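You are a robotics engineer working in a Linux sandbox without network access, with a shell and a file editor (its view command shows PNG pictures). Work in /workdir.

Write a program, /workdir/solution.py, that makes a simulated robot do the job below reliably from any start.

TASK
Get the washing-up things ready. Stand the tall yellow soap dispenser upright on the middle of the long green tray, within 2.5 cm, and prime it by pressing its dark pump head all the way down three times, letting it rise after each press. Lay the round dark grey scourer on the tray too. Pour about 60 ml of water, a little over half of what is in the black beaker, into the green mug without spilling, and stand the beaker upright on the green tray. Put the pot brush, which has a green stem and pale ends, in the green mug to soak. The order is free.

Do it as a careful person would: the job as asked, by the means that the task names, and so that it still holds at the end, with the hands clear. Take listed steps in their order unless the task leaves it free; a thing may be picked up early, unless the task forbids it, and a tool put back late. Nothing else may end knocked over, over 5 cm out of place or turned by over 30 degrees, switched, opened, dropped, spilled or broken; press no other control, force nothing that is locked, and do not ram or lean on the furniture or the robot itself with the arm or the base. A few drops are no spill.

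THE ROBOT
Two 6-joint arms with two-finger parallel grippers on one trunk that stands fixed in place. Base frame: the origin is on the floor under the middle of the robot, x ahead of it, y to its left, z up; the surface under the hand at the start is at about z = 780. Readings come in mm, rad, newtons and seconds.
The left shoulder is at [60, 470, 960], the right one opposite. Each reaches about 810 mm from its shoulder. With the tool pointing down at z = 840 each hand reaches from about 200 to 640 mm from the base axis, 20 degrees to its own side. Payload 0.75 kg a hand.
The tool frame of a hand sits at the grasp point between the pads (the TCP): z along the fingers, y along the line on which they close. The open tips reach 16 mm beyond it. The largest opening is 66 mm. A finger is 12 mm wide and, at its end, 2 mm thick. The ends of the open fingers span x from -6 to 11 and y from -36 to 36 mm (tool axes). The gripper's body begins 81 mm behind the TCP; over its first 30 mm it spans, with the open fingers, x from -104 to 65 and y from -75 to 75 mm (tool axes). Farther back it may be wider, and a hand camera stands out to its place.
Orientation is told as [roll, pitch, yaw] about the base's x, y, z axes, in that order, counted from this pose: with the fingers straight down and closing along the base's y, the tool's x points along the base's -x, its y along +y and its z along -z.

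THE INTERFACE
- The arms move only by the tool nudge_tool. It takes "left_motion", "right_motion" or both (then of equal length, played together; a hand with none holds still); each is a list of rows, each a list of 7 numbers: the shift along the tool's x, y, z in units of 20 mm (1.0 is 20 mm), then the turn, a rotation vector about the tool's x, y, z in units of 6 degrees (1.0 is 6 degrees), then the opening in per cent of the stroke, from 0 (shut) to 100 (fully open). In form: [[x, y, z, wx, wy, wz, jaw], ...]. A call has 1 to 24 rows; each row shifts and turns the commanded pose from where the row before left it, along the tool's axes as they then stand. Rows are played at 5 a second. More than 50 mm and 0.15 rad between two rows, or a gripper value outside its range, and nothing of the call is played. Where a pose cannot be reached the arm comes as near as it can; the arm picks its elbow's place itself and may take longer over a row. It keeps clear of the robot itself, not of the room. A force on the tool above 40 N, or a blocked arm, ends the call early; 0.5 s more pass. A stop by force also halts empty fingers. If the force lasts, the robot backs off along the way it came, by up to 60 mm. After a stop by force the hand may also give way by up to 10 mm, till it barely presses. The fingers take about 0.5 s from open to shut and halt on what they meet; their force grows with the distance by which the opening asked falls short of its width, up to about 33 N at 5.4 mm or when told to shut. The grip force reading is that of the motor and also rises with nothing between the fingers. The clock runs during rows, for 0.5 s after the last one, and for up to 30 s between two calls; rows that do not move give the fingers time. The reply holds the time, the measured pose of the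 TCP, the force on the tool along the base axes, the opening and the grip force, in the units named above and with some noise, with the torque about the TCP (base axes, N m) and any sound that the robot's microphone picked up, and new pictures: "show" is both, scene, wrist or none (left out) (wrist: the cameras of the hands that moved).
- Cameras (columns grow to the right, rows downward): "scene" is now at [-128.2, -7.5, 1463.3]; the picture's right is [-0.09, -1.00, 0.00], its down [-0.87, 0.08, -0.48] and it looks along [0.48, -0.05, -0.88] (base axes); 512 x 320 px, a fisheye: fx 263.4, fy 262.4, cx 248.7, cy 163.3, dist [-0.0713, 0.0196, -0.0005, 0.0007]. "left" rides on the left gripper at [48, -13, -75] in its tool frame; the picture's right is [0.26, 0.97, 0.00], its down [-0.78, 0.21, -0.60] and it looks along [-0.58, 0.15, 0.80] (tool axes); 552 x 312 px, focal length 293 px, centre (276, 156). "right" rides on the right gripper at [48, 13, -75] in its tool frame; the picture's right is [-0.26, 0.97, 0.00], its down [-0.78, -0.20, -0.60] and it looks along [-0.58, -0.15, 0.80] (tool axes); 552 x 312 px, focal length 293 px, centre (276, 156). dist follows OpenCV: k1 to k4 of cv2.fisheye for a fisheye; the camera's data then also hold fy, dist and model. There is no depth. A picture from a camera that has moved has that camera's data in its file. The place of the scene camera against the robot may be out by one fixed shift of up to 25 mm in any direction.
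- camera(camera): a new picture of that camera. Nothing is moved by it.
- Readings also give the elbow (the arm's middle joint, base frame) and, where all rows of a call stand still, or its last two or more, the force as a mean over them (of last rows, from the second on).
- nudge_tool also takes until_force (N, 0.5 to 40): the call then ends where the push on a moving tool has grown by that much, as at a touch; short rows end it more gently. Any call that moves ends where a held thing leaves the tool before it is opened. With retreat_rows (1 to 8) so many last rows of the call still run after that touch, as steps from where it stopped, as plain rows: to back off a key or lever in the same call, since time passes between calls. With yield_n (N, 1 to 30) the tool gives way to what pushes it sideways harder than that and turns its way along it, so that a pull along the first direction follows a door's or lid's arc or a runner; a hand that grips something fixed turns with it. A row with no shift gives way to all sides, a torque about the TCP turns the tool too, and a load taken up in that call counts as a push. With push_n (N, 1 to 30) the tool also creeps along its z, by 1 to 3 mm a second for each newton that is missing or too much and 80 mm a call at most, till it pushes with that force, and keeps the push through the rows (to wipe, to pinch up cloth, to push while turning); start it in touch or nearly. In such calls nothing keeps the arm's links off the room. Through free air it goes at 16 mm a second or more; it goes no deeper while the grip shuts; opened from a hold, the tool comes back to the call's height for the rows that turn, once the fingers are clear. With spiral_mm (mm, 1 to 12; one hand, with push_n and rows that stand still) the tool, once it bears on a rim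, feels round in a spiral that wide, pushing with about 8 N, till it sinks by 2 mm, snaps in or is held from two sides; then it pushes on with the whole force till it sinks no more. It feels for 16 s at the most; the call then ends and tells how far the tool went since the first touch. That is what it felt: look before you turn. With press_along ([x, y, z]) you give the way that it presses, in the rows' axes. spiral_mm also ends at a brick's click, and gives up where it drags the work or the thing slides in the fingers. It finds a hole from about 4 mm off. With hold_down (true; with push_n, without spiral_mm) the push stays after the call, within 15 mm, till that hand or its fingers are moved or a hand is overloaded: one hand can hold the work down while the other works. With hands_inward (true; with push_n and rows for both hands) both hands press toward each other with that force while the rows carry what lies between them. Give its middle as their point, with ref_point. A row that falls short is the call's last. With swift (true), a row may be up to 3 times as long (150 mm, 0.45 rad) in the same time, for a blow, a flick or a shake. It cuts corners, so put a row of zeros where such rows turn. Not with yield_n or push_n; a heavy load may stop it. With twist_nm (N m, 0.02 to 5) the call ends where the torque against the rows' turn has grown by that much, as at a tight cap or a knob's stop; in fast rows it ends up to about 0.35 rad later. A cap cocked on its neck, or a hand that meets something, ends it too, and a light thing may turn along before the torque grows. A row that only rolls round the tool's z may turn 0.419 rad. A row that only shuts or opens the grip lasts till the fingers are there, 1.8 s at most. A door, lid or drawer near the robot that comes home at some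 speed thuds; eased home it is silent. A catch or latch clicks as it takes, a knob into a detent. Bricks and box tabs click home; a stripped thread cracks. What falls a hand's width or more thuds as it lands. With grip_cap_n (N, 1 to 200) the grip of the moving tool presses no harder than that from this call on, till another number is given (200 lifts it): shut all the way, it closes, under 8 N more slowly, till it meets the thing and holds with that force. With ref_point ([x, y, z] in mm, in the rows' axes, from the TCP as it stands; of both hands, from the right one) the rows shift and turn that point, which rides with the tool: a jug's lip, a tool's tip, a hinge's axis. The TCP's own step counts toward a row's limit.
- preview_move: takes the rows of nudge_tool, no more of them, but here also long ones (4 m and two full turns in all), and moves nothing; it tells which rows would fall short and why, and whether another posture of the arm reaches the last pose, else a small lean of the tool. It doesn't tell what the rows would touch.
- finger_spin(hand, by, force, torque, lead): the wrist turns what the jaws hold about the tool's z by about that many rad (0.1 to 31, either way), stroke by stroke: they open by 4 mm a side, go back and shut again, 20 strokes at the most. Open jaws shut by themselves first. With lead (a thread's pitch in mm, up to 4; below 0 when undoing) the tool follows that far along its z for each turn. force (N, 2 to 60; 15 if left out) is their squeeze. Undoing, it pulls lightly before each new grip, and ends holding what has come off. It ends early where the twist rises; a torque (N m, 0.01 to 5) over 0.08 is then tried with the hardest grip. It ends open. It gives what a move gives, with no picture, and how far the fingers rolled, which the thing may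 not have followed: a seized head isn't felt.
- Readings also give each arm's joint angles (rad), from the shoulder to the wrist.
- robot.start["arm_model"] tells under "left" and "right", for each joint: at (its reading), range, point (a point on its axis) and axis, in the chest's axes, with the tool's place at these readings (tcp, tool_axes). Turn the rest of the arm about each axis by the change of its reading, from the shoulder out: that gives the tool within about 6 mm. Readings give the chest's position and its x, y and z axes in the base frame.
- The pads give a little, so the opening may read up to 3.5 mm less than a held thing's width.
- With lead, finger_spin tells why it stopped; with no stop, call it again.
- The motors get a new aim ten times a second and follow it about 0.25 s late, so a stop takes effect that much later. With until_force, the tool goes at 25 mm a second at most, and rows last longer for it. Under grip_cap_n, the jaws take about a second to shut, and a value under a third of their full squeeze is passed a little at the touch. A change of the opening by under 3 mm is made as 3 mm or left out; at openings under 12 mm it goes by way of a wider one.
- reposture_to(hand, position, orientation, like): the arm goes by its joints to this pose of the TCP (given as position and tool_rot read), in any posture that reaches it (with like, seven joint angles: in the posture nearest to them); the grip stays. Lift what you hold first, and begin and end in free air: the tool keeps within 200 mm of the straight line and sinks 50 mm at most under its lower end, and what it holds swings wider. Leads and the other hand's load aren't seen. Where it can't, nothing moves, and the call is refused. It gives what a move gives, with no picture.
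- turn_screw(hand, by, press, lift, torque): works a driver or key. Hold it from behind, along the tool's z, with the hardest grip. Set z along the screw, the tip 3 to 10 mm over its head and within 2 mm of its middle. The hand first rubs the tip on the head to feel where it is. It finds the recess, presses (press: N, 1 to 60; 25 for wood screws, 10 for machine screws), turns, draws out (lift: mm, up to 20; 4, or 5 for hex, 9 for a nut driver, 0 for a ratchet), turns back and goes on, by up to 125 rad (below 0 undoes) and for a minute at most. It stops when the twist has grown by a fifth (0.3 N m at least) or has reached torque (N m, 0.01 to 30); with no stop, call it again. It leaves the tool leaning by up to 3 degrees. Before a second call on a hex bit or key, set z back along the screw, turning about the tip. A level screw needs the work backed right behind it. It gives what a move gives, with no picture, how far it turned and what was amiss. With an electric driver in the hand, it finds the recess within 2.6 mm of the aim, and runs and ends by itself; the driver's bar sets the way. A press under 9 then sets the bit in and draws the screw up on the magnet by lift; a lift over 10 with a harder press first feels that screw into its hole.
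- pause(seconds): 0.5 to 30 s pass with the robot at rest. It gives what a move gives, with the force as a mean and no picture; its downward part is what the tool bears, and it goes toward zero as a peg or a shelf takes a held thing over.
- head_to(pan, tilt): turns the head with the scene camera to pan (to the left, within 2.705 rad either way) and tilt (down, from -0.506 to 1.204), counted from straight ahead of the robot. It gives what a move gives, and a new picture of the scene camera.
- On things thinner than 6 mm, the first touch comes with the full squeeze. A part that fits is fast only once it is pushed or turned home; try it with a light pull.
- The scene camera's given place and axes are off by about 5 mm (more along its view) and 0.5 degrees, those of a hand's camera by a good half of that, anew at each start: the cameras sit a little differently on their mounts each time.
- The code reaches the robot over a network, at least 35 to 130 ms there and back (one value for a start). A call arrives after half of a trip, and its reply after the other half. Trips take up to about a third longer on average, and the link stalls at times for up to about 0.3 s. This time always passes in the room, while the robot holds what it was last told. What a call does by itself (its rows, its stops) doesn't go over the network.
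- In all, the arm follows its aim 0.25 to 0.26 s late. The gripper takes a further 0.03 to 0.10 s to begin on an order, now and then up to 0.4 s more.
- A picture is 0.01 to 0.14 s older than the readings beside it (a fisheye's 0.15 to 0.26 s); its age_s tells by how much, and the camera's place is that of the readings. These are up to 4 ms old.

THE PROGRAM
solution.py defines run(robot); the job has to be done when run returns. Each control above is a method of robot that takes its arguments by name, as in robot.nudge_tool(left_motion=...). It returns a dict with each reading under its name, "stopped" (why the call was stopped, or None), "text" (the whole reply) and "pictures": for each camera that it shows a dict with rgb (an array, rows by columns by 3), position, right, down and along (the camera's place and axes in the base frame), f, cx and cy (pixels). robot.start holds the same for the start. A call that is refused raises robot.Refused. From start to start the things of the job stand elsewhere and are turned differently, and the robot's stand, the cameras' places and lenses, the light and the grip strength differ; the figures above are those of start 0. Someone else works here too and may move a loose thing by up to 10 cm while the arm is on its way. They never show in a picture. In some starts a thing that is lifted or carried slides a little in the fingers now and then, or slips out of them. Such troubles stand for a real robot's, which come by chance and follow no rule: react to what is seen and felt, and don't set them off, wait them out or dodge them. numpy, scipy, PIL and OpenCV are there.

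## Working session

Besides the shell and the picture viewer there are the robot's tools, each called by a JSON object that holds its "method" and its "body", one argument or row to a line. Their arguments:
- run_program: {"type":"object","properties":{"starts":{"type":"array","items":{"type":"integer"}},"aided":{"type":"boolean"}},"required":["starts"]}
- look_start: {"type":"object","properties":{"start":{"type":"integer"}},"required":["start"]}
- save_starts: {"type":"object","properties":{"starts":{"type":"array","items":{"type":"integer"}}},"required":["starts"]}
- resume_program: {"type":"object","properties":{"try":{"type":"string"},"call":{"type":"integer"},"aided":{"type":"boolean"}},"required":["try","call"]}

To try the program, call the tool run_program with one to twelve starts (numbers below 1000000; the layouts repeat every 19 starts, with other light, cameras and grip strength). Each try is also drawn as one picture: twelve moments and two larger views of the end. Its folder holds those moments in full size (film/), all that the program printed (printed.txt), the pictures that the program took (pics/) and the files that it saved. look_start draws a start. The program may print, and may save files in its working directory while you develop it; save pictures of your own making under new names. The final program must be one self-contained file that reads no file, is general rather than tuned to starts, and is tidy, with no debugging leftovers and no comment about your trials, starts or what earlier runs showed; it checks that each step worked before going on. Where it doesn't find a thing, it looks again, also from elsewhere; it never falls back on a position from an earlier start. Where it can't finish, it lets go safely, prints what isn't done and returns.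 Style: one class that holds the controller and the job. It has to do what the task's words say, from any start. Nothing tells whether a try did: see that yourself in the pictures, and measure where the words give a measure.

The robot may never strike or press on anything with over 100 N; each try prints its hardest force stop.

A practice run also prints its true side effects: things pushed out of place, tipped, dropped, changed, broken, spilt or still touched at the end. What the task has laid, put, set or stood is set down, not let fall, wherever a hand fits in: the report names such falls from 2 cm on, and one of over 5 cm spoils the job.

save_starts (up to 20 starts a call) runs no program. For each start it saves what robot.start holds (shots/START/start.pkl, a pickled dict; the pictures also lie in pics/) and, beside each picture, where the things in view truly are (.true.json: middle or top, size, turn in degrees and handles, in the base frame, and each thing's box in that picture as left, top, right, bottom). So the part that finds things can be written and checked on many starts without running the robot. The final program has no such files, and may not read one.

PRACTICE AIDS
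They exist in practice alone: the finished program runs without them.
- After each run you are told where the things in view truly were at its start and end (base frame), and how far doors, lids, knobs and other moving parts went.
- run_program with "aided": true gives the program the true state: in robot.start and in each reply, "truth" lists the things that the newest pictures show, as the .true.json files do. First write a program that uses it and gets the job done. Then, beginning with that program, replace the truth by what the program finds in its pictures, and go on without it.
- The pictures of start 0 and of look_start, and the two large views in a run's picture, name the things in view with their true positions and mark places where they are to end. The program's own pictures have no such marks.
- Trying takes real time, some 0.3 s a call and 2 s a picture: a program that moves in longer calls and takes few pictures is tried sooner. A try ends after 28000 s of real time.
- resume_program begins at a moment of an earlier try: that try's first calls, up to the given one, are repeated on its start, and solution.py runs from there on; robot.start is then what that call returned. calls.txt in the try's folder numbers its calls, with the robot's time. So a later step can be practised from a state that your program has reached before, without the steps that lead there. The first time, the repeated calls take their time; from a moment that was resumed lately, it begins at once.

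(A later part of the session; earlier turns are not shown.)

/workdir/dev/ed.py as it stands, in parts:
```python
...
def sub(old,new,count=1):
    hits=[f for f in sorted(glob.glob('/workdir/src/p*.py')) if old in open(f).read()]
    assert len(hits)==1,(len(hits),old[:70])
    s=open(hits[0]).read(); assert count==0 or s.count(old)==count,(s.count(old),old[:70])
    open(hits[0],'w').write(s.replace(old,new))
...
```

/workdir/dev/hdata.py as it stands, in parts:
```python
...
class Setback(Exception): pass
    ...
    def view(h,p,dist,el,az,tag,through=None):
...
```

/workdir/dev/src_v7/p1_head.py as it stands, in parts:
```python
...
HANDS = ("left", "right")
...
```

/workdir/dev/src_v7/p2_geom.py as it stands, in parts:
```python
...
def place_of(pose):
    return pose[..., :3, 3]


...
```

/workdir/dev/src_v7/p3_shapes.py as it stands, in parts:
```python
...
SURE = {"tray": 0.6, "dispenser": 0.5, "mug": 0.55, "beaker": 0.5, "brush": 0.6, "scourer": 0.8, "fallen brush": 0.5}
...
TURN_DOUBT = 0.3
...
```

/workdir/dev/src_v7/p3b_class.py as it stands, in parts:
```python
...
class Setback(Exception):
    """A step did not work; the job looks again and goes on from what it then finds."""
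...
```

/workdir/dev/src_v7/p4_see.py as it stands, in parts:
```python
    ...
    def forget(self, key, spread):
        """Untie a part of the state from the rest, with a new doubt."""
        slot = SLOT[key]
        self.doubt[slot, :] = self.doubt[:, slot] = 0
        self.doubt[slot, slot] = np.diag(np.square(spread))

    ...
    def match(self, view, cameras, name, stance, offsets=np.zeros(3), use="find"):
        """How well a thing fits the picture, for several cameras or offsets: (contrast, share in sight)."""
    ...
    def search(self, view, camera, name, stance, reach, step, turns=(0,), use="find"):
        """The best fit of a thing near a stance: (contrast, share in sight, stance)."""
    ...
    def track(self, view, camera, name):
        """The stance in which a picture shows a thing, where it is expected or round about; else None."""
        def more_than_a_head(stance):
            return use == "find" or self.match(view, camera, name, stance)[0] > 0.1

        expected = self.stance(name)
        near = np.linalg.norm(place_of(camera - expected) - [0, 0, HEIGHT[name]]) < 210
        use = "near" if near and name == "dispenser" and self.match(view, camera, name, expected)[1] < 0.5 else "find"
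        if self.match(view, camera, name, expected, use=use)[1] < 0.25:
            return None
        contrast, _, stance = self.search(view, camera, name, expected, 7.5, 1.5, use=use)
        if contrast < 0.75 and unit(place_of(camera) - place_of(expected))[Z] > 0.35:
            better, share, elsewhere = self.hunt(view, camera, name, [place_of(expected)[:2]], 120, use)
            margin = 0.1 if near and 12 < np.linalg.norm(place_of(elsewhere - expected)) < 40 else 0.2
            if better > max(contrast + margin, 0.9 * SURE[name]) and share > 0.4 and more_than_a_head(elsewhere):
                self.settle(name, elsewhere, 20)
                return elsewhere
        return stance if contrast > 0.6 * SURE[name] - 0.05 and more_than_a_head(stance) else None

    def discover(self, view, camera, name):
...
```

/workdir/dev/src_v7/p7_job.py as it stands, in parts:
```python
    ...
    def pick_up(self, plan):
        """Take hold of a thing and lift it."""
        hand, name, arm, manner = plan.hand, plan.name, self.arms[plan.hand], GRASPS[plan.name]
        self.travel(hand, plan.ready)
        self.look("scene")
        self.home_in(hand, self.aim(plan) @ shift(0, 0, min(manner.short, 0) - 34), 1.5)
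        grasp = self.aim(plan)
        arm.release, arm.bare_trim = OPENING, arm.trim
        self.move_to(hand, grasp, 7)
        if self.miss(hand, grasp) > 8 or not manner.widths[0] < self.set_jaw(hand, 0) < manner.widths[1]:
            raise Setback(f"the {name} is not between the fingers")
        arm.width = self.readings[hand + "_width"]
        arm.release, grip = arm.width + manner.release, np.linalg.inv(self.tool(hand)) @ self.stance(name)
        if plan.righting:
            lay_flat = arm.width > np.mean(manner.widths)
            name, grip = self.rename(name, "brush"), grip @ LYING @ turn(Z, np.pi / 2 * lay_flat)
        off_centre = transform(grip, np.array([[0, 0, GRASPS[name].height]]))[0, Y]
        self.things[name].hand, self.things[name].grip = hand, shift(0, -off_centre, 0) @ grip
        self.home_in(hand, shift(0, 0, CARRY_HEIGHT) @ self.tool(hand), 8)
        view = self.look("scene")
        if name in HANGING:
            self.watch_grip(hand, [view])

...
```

```bash
cd /workdir; cat dev/ed.py; cat > /tmp/e1.py <<'EOF'
exec(open('/workdir/dev/ed.py').read())
sub('''        if self.match(view, camera, name, expected, use=use)[1] < 0.25:
            return None
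        contrast, _, stance = self.search(view, camera, name, expected, 7.5, 1.5, use=use)
''','''        unmoved, share = self.match(view, camera, name, expected, use=use)
        if share < 0.25:
            return None
        contrast, _, stance = self.search(view, camera, name, expected, 7.5, 1.5, use=use)
''')
sub('''        return stance if contrast > 0.6 * SURE[name] - 0.05 and more_than_a_head(stance) else None
''','''        if contrast < 0.6 * SURE[name] - 0.05 or not more_than_a_head(stance):
            return None
        if view.camera in HANDS and contrast > unmoved + 0.25 and np.linalg.norm(place_of(stance - expected)) > 6:
            self.forget(name, [10, 10, TURN_DOUBT])
        return stance
''')
sub('''            raise Setback(f"the {name} is not between the fingers")''','''            self.forget(name, [10, 10, TURN_DOUBT])
            raise Setback(f"the {name} is not between the fingers")''')
EOF
python3 /tmp/e1.py; cat dev/build.sh; dev/build.sh dev/hlog.py; ls runs | tail -30; export OMP_NUM_THREADS=1 OPENBLAS_NUM_THREADS=1; time python3 dev/ctest.py '068_*'
```

```text
import glob
def sub(old,new,count=1):
    hits=[f for f in sorted(glob.glob('/workdir/src/p*.py')) if old in open(f).read()]
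    assert len(hits)==1,(len(hits),old[:70])
    s=open(hits[0]).read(); assert count==0 or s.count(old)==count,(s.count(old),old[:70])
    open(hits[0],'w').write(s.replace(old,new))
def method(name,new):
    """replace a whole def (method or function) by new text ('' deletes)"""
    import re
    for f in sorted(glob.glob('/workdir/src/p*.py')):
        s=open(f).read(); m=re.search(r'^( *)def %s\(.*?(?=^\1(?:def |# |class )|^[^\s]|\Z)'%name,s[0:],re.S|re.M) if False else None
        L=s.split('\n')
        for i,l in enumerate(L):
            if re.match(r' *def %s\('%name,l) and len(l)-len(l.lstrip()) in (0,4):
                ind=len(l)-len(l.lstrip()); j=i+1
                while j<len(L) and (not L[j].strip() or len(L[j])-len(L[j].lstrip())>ind): j+=1
                k=j
                while not L[k-1].strip(): k-=1
                new=new.strip('\n')
                L[i:(k if new else j)]=new.split('\n') if new else []
                open(f,'w').write('\n'.join(L)); return
    raise KeyError(name)
#!/bin/bash
# build.sh [harness files...]  -> solution.py
cd /workdir; cat src/p*.py "$@" > solution.py; python -m py_compile solution.py && wc -l solution.py
1781 solution.py
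066_start43
066_start44
066_start45
066_start46
066_start47
066_start48
066_start49
066_start50
066_start51
066_start52
067_start53
067_start54
067_start55
067_start56
067_start57
067_start58
067_start59
067_start60
067_start61
067_start62
067_start63
067_start64
068_start78
068_start80
068_start84
068_start86
068_start87
068_start88
068_start91
068_start94
068_start80 62 beaker grasp ok ok ok BAD50 -
068_start80 64 beaker grasp ok ok ok BAD48 -
068_start80 158 brush grasp ok BAD12 BAD25 - -
068_start88 75 dispenser grasp - - - - -
068_start88 90 beaker grasp ok BAD12 BAD18 ok -
068_start88 135 dispenser grasp ok ok ok BAD50 -
068_start94 113 scourer grasp ok BAD12 BAD25 - -
('beaker', 'ex', 0) {'ok': 8}
('beaker', 'ex', 12) {'ok': 8}
('beaker', 'ex', 25) {'ok': 8}
('beaker', 'ex', 50) {'ok': 8}
('beaker', 'ex', 90) {'ok': 8}
('beaker', 'grasp', 0) {'ok': 16}
('beaker', 'grasp', 12) {'ok': 4, 'BAD': 12}
('beaker', 'grasp', 25) {'ok': 15, 'BAD': 1}
('beaker', 'grasp', 50) {'ok': 12, '-': 1, 'BAD': 2, 'far': 1}
('beaker', 'grasp', 90) {'-': 11, 'far': 2, 'ok': 3}
('brush', 'ex', 0) {'ok': 9}
('brush', 'ex', 12) {'BAD': 1, 'ok': 8}
('brush', 'ex', 25) {'ok': 9}
('brush', 'ex', 50) {'ok': 9}
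('brush', 'ex', 90) {'ok': 6, '-': 3}
('brush', 'grasp', 0) {'ok': 18}
('brush', 'grasp', 12) {'ok': 8, 'BAD': 9, 'far': 1}
('brush', 'grasp', 25) {'ok': 8, 'BAD': 1, 'far': 7, '-': 2}
('brush', 'grasp', 50) {'ok': 9, '-': 7, 'far': 2}
('brush', 'grasp', 90) {'-': 13, 'ok': 3, 'far': 2}
('dispenser', 'ex', 0) {'ok': 16}
('dispenser', 'ex', 12) {'BAD': 8, 'ok': 8}
('dispenser', 'ex', 25) {'ok': 16}
('dispenser', 'ex', 50) {'ok': 16}
('dispenser', 'ex', 90) {'ok': 15, '-': 1}
('dispenser', 'grasp', 0) {'ok': 16, '-': 1}
('dispenser', 'grasp', 12) {'BAD': 2, 'ok': 14, '-': 1}
('dispenser', 'grasp', 25) {'ok': 16, '-': 1}
('dispenser', 'grasp', 50) {'-': 5, 'ok': 11, 'BAD': 1}
('dispenser', 'grasp', 90) {'-': 15, 'ok': 2}
('mug', 'ex', 0) {'ok': 17}
('mug', 'ex', 12) {'ok': 16, 'BAD': 1}
('mug', 'ex', 25) {'ok': 17}
('mug', 'ex', 50) {'ok': 17}
('mug', 'ex', 90) {'ok': 17}
('scourer', 'ex', 0) {'ok': 8}
('scourer', 'ex', 12) {'ok': 8}
('scourer', 'ex', 25) {'ok': 8}
('scourer', 'ex', 50) {'ok': 8}
('scourer', 'ex', 90) {'ok': 8}
('scourer', 'grasp', 0) {'ok': 14}
('scourer', 'grasp', 12) {'ok': 10, 'BAD': 4}
('scourer', 'grasp', 25) {'ok': 10, '-': 3, 'BAD': 1}
('scourer', 'grasp', 50) {'-': 7, 'ok': 7}
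('scourer', 'grasp', 90) {'ok': 6, '-': 8}
real	1m55.488s
user	3m28.966s
sys	0m4.537s
```

```bash
cd /workdir; cat dev/hlog.py | head -130; sed -n 1,60p runs/068_start80/log.txt | cut -c1-220
```

```text
# ---- development wrapper (logs, pictures); not part of the final program
import pickle, time, traceback, os
np.set_printoptions(precision=1, suppress=True, linewidth=220)
TN={'soap dispenser':'dispenser','sponge tray':'tray','tea mug':'mug','beaker':'beaker','pot brush':'brush','steel scourer':'scourer','soap pump':'pump'}
class Spy:
    def __init__(s,robot): s.r=robot; s.start=robot.start; s.Refused=robot.Refused; s.calls=[]; s.truth={}; s.n=0; s.see(robot.start)
    def see(s,rep):
        for t in rep.get('truth',[]):
            if t['name'] in TN: s.truth[TN[t['name']]]=t
    def __getattr__(s,k):
        def f(**kw):
            rep=getattr(s.r,k)(**kw); s.n+=1; s.see(rep); s.last=rep
            s.calls.append((k,kw,{a:b for a,b in rep.items() if a not in('pictures',)}))
            if rep.get('stopped') or any('out of reach' in a for a in rep): LOG('  STOP',rep.get('stopped'),[a for a in rep if 'out of reach' in a]); NOTE.append(f"stop@{s.n}:{str(rep.get('stopped'))[:12]}")
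            snd=[l for l in rep.get('text','').split('\n') if 'sound' in l or 'heard' in l]
            if snd: LOG('  SOUND',snd); NOTE.append(f'sound@{s.n}')
            watch(rep)
            return rep
        return f
PREV={}
def watch(rep):
    w=W[0]
    if w is None: return
    keep=w.readings
    if 'left_position' in rep: w.readings=rep
    for t in rep.get('truth',[]):
        n=TN.get(t['name'])
        if n=='brush' and n not in w.things: n='fallen brush'
        if n not in w.things: continue
        h=w.things[n].hand; c=np.array(t['centre'],float); tilt=t.get('tilt',0)
        if h: c=transform(np.linalg.inv(w.tool(h)),c[None])[0] if 0 else c-transform(w.stance(n),np.array([[0,0,HEIGHT[n]/2]]))[0]; tilt=tilt-np.arccos(min(w.stance(n)[2,2],1))/DEG
        p=PREV.get(n)
        if h and p and p[0]!=h: p=PREV[n]=(h,p[1]-transform(w.stance(n),np.array([[0,0,HEIGHT[n]/2]]))[0]*[1,1,0]-[0,0,w.table_top()+w.things[n].lift+HEIGHT[n]/2],0)
        if p is None or p[0]!=h: PREV[n]=(h,c,tilt); continue
        if np.linalg.norm(c-p[1])>(7 if h else 3) or abs(tilt-p[2])>5:
            LOG('  TRUE',n,'in hand' if h else 'loose',c-p[1],'tilt',float(tilt),'w',rep.get(str(h)+'_width'),'z',float(t['centre'][2]-TABLE-HEIGHT[n]/2)); PREV[n]=(h,c,tilt)
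            if np.linalg.norm(c-p[1])>9: NOTE.append(f"{'slid' if h else 'moved'}:{n[:3]}@{w.robot.n}:{np.linalg.norm(c-p[1]):.0f}")
    w.readings=keep
LINES=[]; NOTE=[]; W=[None]
def LOG(*a): LINES.append(f'{W[0].robot.n:3d} '+' '.join(f'{x:.1f}' if isinstance(x,float) else str(x) for x in a))
def tpos(t,n):
    c=np.array(t['centre'][:2],float); y=t['yaw']*DEG
    return c-15*np.array([np.cos(y),np.sin(y)])*(n=='mug')
def overlay(w,view):
    im=np.uint8(255*(view.rgb[...,::-1]/255)**.75).copy(); cam=w.camera_pose(view,w.state)
    e=np.uint8(view.owner==len(PARTS)); im[(e-cv2.erode(e,None))>0]=(0,0,255)
    for n in w.things:
        if not w.things[n].found: continue
        for use in('find','turn'):
            for col,P,N,m in w.outline(view,cam,n,w.stance(n),use,70):
                u,d=project(view,cam,P)
                for p,v in zip(u,w.in_sight(view,n,u,d)):
                    if v: im[int(p[1]+.5),int(p[0]+.5)]=(255,255,0) if n in view.seen else (255,0,255)
    return im
class Dev(WashingUp):
    def look(s,camera):
        before={n:place_of(s.stance(n)) for n in s.standing()}
        v=super().look(camera); cam=s.camera_pose(v,s.state); T=s.robot.truth
        sc=' '.join('%s%s%.2f/%.1f'%(n[:3],' ' if n in v.seen else '!',*m) for n in s.standing() for m in [s.match(v,cam,n,s.stance(n))] if m[1]>.2)
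        mv=[f'{n} {place_of(s.stance(n))-before[n]}' for n in before if n in s.things and np.linalg.norm(place_of(s.stance(n))-before[n])>9]
        err=''
        if all(n.split()[-1] in T and s.things[n].found for n in s.things):
            E={n:place_of(s.stance(n))[:2]-tpos(T[n.split()[-1]],n) for n in s.things}; m=np.median(list(E.values()),0); err=' | '+' '.join(f'{n[:3]}{e-m}' for n,e in E.items() if np.linalg.norm(e-m)>4 or s.things[n].hand)
        LOG('look',camera,sc,err,*(['MOVED',mv] if mv else []))
        os.makedirs('ov',exist_ok=True); cv2.imwrite(f'ov/{s.robot.n:03d}_{camera}.jpg',overlay(s,v),[1,92])
        s.pics.append((s.robot.n,camera,s.robot.last,s.readings,s.state.copy(),s.doubt.copy(),{n:dict(vars(t)) for n,t in s.things.items()}))
        return v
    def sight_fingers(s,h):
        super().sight_fingers(h); LOG('seat',h,s.state[SLOT[h]][:3])
    def take(s,camera):
        v=s.last_view=super().take(camera); return v
    def watch_grip(s,hand,views):
        import copy
        n=s.held_by(hand); g=s.things[n].grip; a=s.stance(n); tool=s.tool(hand); super().watch_grip(hand,views); b=s.stance(n); T=s.robot.truth; txt=''; c=None
        if n in T:
            E=[place_of(s.stance(k))[:2]-tpos(T[k],k) for k in s.standing() if k in T]; H={'dispenser':215}.get(n,HEIGHT[n])
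            c=np.array(T[n]['centre'])+[*np.median(E,0),s.table_top()-TABLE]; txt=f"centre err {transform(a,np.array([[0,0,H/2]]))[0]-c} -> {transform(b,np.array([[0,0,H/2]]))[0]-c} true tilt {T[n].get('tilt',0)} est {np.arccos(min(1,b[2,2]))/DEG:.0f}"
        LOG('  grip',n,[v.camera for v in views],*([] if s.things[n].grip is g else ['CHANGED foot',place_of(b-a),to_vector(np.linalg.inv(a)@b)[3:]/DEG]),txt)
        if s.things[n].grip is not g: NOTE.append(f'regrip:{n[:3]}@{s.robot.n}:{np.linalg.norm(place_of(b-a)):.0f}')
        own=s.last_view; own.seen=[n]; cv2.imwrite(f'ov/{s.robot.n:03d}_{hand}_held.jpg',overlay(s,own),[1,92])
        slim=[SimpleNamespace(**{k:x for k,x in vars(v).items() if k not in('rgb','shades','colours','depth','owner')},rgb=np.uint8(v.rgb),depth=np.float16(v.depth),owner=np.int8(v.owner),colours={k:np.float16(x) for k,x in v.colours.items() if k in [p.colour for p in PARTS[n]]}) for v in [*views,own]]
        os.makedirs('grips',exist_ok=True); pickle.dump((hand,n,tool,g,slim,c,T.get(n,{}).get('tilt',0)),open(f'grips/{s.robot.n:03d}.pkl','wb'))
    def water_in(s,v,n):
        r=super().water_in(v,n); LOG('water',n,r); NOTE.append(f'{n} {r and round(r,1)}ml'); return r
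    def glide(s,hand,path,pace,free=True):
        r=super().glide(hand,path,pace,free); m=place_of(s.tool(hand)-s.pose_at(hand,np.atleast_2d(path)[-1]))
        LOG(' glide',hand[0],len(path),'at',place_of(s.tool(hand)).round(),'miss',m,'q',(s.joints(hand)/DEG).round(),'w',s.readings[hand+'_width']); return r
    def sink(s,hand,step,reach):
        p=place_of(s.tool(hand)); o=[]
        try:
            for x in super().sink(hand,step,reach): o.append(round(float(x[2]),1)); yield x
        finally: LOG(' sink',o,'drift',place_of(s.tool(hand))-p,'z',float(place_of(s.stance(s.held_by(hand)))[2]-TABLE-s.state[SLOT['table']][0]) if s.held_by(hand) else '','F',s.readings[hand+'_force'])
    def set_jaw(s,hand,w):
        r=super().set_jaw(hand,w); LOG(' jaw',hand[0],w,r); return r
def dump(s,name):
    d={k:v for k,v in vars(s).items() if k not in('robot','pics','last_view')}; d['arms']={h:SimpleNamespace(**{**vars(a),'goal':None}) for h,a in s.arms.items()}
    pickle.dump(d,open(name,'wb'))
def restore(robot,name,cls=None):
    w=W[0]=(cls or Dev)(Spy(robot)); w.pics=[]; vars(w).update(pickle.load(open(name,'rb'))); return w
def finish(w):
    print(*NOTE,f'calls {w.robot.n} t {w.readings["t"]:.0f} cpu {time.process_time():.0f}')
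    open('log.txt','w').write('\n'.join(LINES)+'\n'); pickle.dump((w.robot.calls,w.pics),open('log.pkl','wb'))
def wrap(k):
    def f(s,*a):
        if k in('pour','take_stock','put_down','pick_up'): os.makedirs('st',exist_ok=True); dump(s,f'st/{s.robot.n}_{k}.pkl')
        d=[(f'{x.name if hasattr(x,"name") else ""} {x.hand} cost {x.cost:.1f} dip {np.arcsin(-x.grasp[2,2])/DEG:.0f}' if isinstance(x,SimpleNamespace) else x) for x in a if isinstance(x,(str,float,SimpleNamespace))]
        LOG(k.upper(),*d)
        if k=='bring': NOTE.append(a[0].name[:3]+a[0].hand[0].upper())
        try: return getattr(WashingUp,k)(s,*a)
        except Setback as e: LOG('SETBACK in',k,e); raise
    setattr(Dev,k,f)
for k in('bring','pick_up','put_down','pour','press','prime','seek','confirm','let_go','take_stock','set_aside','lower','examine'): wrap(k)
def run(robot):
    w=W[0]=Dev(Spy(robot)); w.pics=[]; t0=time.process_time()
    try: w.run()
    except Exception: LOG(traceback.format_exc()); print(traceback.format_exc()[-600:])
    finally:
        finish(w)
  4 look scene tra 0.95/0.8 dis 0.84/1.0 mug 0.78/0.9 bea 0.68/1.0 bru 0.75/1.0 sco 0.92/1.0  | bru[ 5.6 -1.3]
  5 seat left [ 1.8 -1.5  4.3]
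  6 seat right [ 0.6 -2.7 -2.2]
  7  glide l 1 at [ 367.  233. 1133.] miss [-0.5 -1.8  1.1] q [ 37.   7.  68.   1. 104. -38.] w 66.0
  8 look left tra 0.94/0.5 dis 0.71/0.3 mug 0.81/1.0 bea 0.57/1.0 bru 0.81/0.9 sco 0.93/0.7  |  MOVED ['brush [-9.   6.1  0.2]']
  9  glide l 1 at [ 289.  470. 1179.] miss [-1.3 -0.4 -1.4] q [  2. -20.  88.  -2. 114.  -5.] w 66.0
 10  glide r 1 at [ 297. -166. 1130.] miss [-0.8 -0.1 -1.1] q [ 52.   5.  70.  -0. 103.   7.] w 66.0
 11 look right tra 0.88/1.0 dis 0.70/0.5 mug 0.78/0.9 bru 0.86/1.0 sco 0.98/0.6  | 
 12  glide r 1 at [ 290. -469. 1179.] miss [-0.4  0.5 -0.6] q [  0. -21.  87.   2. 112.  -1.] w 66.0
 12 TAKE_STOCK
 13 look scene tra 0.97/0.8 dis 0.82/1.0 mug 0.78/0.9 bea 0.64/1.0 bru 0.89/1.0 sco 0.92/1.0  | 
 13 BRING dispenser left cost 0.1 dip 3
 14  glide l 1 at [ 489.  122. 1032.] miss [1.1 1.2 2.4] q [40. 36. 43. -3. 93. -3.] w 66.0
 15 look left tra 0.98/0.7 mug 0.35/0.3 bru 0.87/0.3  | 
 15 EXAMINE left dispenser
 16  glide l 2 at [ 449.  327. 1066.] miss [-0.6 -1.3  1.6] q [20. 10. 77. -2. 93. -4.] w 66.0
 17 look left dis 0.80/1.0  | 
 17 PICK_UP dispenser left cost 0.2 dip 3
 19  glide l 2 at [497. 376. 983.] miss [-1.5  0.8 -2.2] q [ -11.   16.  127.  106.   73. -151.] w 66.0
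 20 look scene tra 0.98/0.8 dis 0.86/1.0 mug 0.77/0.9 bea 0.63/1.0 bru 0.89/1.0 sco 0.92/1.0  | 
 21 look left   | 
 22  glide l 3 at [515. 353. 981.] miss [ 0.4  0.7 -1.5] q [  -7.   18.  123.  110.   71. -151.] w 66.0
 23 look left dis 0.53/0.2  | 
 24  glide l 4 at [536. 325. 980.] miss [-0.6  0.7  0.2] q [  -2.   21.  118.  114.   68. -152.] w 66.0
 25  jaw l 0 22.8
 26  glide l 3 at [ 536.  324. 1007.] miss [-1.8 -0.7 -7.1] q [  -2.   17.  118.  112.   65. -146.] w 22.8
 27 look scene tra 0.98/0.8 mug 0.77/0.9 bea 0.63/1.0 bru 0.92/1.0 sco 0.91/1.0  | dis[0.6 1. ]
 28   grip dispenser ['scene'] centre err [ 2.2  1.4 -0.5] -> [ 2.2  1.4 -0.5] true tilt 1 est 1
 28 PUT_DOWN left
 30  glide l 2 at [ 637.   53. 1037.] miss [ 1.3  0.7 -4. ] q [  32.   40.   70.  132.   25. -144.] w 21.7
 30 CONFIRM left
 31 look scene tra 0.90/0.7 mug 0.77/0.9 bea 0.65/1.0 bru 0.91/1.0 sco 0.92/1.0  | dis[-0.6 -0.8]
 32  glide r 1 at [488. -42. 965.] miss [ 1.9 -0.5  0.8] q [46. 41. 47.  1. 73.  3.] w 66.0
 33 look right tra 0.94/0.8 mug 0.93/0.3  | dis[ 0.3 -0.5]
 34  glide r 1 at [ 290. -469. 1180.] miss [-0.5  1.  -0.2] q [  0. -20.  87.   1. 112.  -0.] w 66.0
 35 look scene tra 0.89/0.7 mug 0.76/0.9 bea 0.65/1.0 bru 0.91/1.0 sco 0.92/1.0  | dis[ 0.5 -0.7]
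 36   grip dispenser ['scene', 'right'] centre err [ 1.7 -1.1  2.4] -> [ 1.7 -1.1  2.4] true tilt 2 est 1
 37  glide l 3 at [ 634.   51. 1011.] miss [ 0.2  0.2 -0.5] q [  32.   42.   72.  139.   29. -152.] w 21.7
 37 LOWER left
 47  sink [4.4, 3.7, 4.5, 5.0, 2.4, 4.4, 0.2, -0.1, 0.2] drift [ -1.4  -0.9 -25.1] z 6.4 F [-1.2, 1.8, -0.8]
 47 LET_GO left
 48  jaw l 66.8 66.0
 49  glide l 6 at [590. 101. 991.] miss [0.4 2.2 5.1] q [  30.   33.   93.  149.   41. -163.] w 66.0
 51  glide l 1 at [ 286.  469. 1179.] miss [-3.7 -0.9 -0.7] q [  0. -20.  87.  -2. 116.  -7.] w 66.0
 51 TAKE_STOCK
 52 look scene tra 0.90/0.6 dis 0.76/1.0 mug 0.76/0.9 bea 0.65/1.0 bru 0.89/1.0 sco 0.92/1.0  | 
 52 BRING beaker left cost 1.6 dip 26
 53  glide l 1 at [ 499.  180. 1028.] miss [-0.   1.7 -0.8] q [34. 28. 56. -3. 88. -3.] w 66.0
 54 look left tra 0.96/0.5 dis 0.77/0.7 mug 0.65/0.3  | 
 54 EXAMINE left mug
 55  glide l 1 at [ 390.   68. 1026.] miss [-2.2 -3.9 -1.6] q [ 50.  34.  45.  -1. 100. -22.] w 66.0
 56 look left tra 0.95/0.5 mug 0.87/1.0 bru 0.84/1.0 sco 0.92/0.6  | 
 56 EXAMINE left beaker
 57  glide l 1 at [307. 153. 977.] miss [ 0.5  1.2 -3. ] q [52.  9. 94. -2. 77. -4.] w 66.0
 58 look left tra 0.88/0.4 dis 0.60/0.3 mug 0.84/1.0 bea 0.68/1.0 bru 0.84/0.8 sco 0.92/0.6  | 
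 58 water beaker 111.1
 58 PICK_UP beaker left cost 1.6 dip 26
 60  glide l 2 at [386. 167. 853.] miss [1.2 1.5 1.2] q [  20.   30.  115.   83.   64. -149.] w 66.0
 61 look scene tra 0.92/0.7 dis 0.74/1.0 mug 0.76/0.9 bea 0.67/0.9 bru 0.89/1.0 sco 0.94/1.0  | 
 62 look left tra 0.65/0.3 mug 0.88/0.4 bea 0.77/0.6  | 
```

```bash
cd /workdir; cat dev/replay.py
```

```text
import pickle,sys,glob
exec(open('/workdir/solution.py').read().split('# ---- development')[0])
np.set_printoptions(precision=2,suppress=True,linewidth=200)
TN={'soap dispenser':'dispenser','sponge tray':'tray','tea mug':'mug','beaker':'beaker','pot brush':'brush','steel scourer':'scourer'}
class R:
    def camera(s,camera): return s.rep
def views(run,only=None):
    """yield (n, w, view, truth) with the logged state after each look"""
    calls,pics=pickle.load(open(f'/workdir/runs/{run}/log.pkl','rb'))
    rb=R(); rb.start=pics[0][3]; w=WashingUp(rb); seen=set()
    for n,cam,rep,rd,st,P,th in pics:
        rb.rep=rep; w.readings=rd; w.state=st.copy(); w.doubt=P.copy()
        w.things={k:SimpleNamespace(**t) for k,t in th.items()}
        if only and n not in only and cam in seen: continue
        seen.add(cam); v=w.take(cam)
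        if only and n not in only: continue
        yield n,w,v,{TN[t['name']]:t for t in rep.get('truth',[]) if t['name'] in TN}
def paint(v):
    col={'wood':(40,70,110),'yellow':(0,230,230),'green':(0,220,0),'black':(255,60,60),'grey':(200,0,200),'pale':(255,255,255),'stem':(0,100,255)}
    return np.uint8(np.clip(sum(v.colours[k][...,None]*np.array(c) for k,c in col.items()),0,255))
if __name__=='__main__':
    from mont import mont
    ims=[]
    for a in sys.argv[1:]:
        run,ns=a.split(':')
        for n,w,v,T in views(run,[int(x) for x in ns.split(',')]): ims+=[np.uint8(255*(v.rgb[...,::-1]/255)**.8),paint(v)]
    mont(ims,'/workdir/m0.png',4,.7)
```

```bash
cd /workdir; grep -h "TRUE .* loose" runs/0[4-6]*/log.txt | awk '{print}' | python3 -c "
import sys,re,numpy as np
for l in sys.stdin:
    m=re.search(r'\[(.*?)\]',l); v=np.array(m.group(1).split(),float)
    if np.linalg.norm(v[:2])>6 and abs(v[2])<2: print(l.strip()[:90], round(np.linalg.norm(v[:2])))
"; grep -l "loose" runs/0[4-6]*/log.txt | wc -l
```

```text
45   TRUE tray loose [-49.  11.   0.] tilt 0.0 w None z 0.0 50
73   TRUE scourer loose [ -9. -58.   0.] tilt 0.0 w None z 0.0 59
75   TRUE scourer loose [ -1. -10.   0.] tilt 0.0 w None z 0.0 10
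214   TRUE dispenser loose [4. 5. 0.] tilt 99.0 w None z -87.5 6
297   TRUE mug loose [-6. -1.  0.] tilt 1.0 w None z 0.5 6
298   TRUE mug loose [ 25. -14.   0.] tilt 0.0 w None z 0.5 29
300   TRUE mug loose [ -50. -101.    0.] tilt 0.0 w None z 0.5 113
301   TRUE mug loose [6. 8. 0.] tilt 0.0 w None z 0.5 10
18   TRUE scourer loose [-64. -24.   0.] tilt 0.0 w None z 0.0 68
5   TRUE brush loose [ 54. -44.   0.] tilt 0.0 w None z 0.0 70
5   TRUE brush loose [ 59. -53.   0.] tilt 0.0 w None z 0.0 79
30   TRUE brush loose [-14.  84.   1.] tilt 2.0 w None z 1.0 85
147   TRUE scourer loose [ 18. -82.   0.] tilt 0.0 w None z 0.0 84
52   TRUE dispenser loose [-17.  36.   0.] tilt 10.0 w None z -11.5 40
52   TRUE tray loose [-8.  6.  0.] tilt 0.0 w None z 0.0 10
53   TRUE tray loose [-76.  35.   0.] tilt 0.0 w None z 0.0 84
21
```

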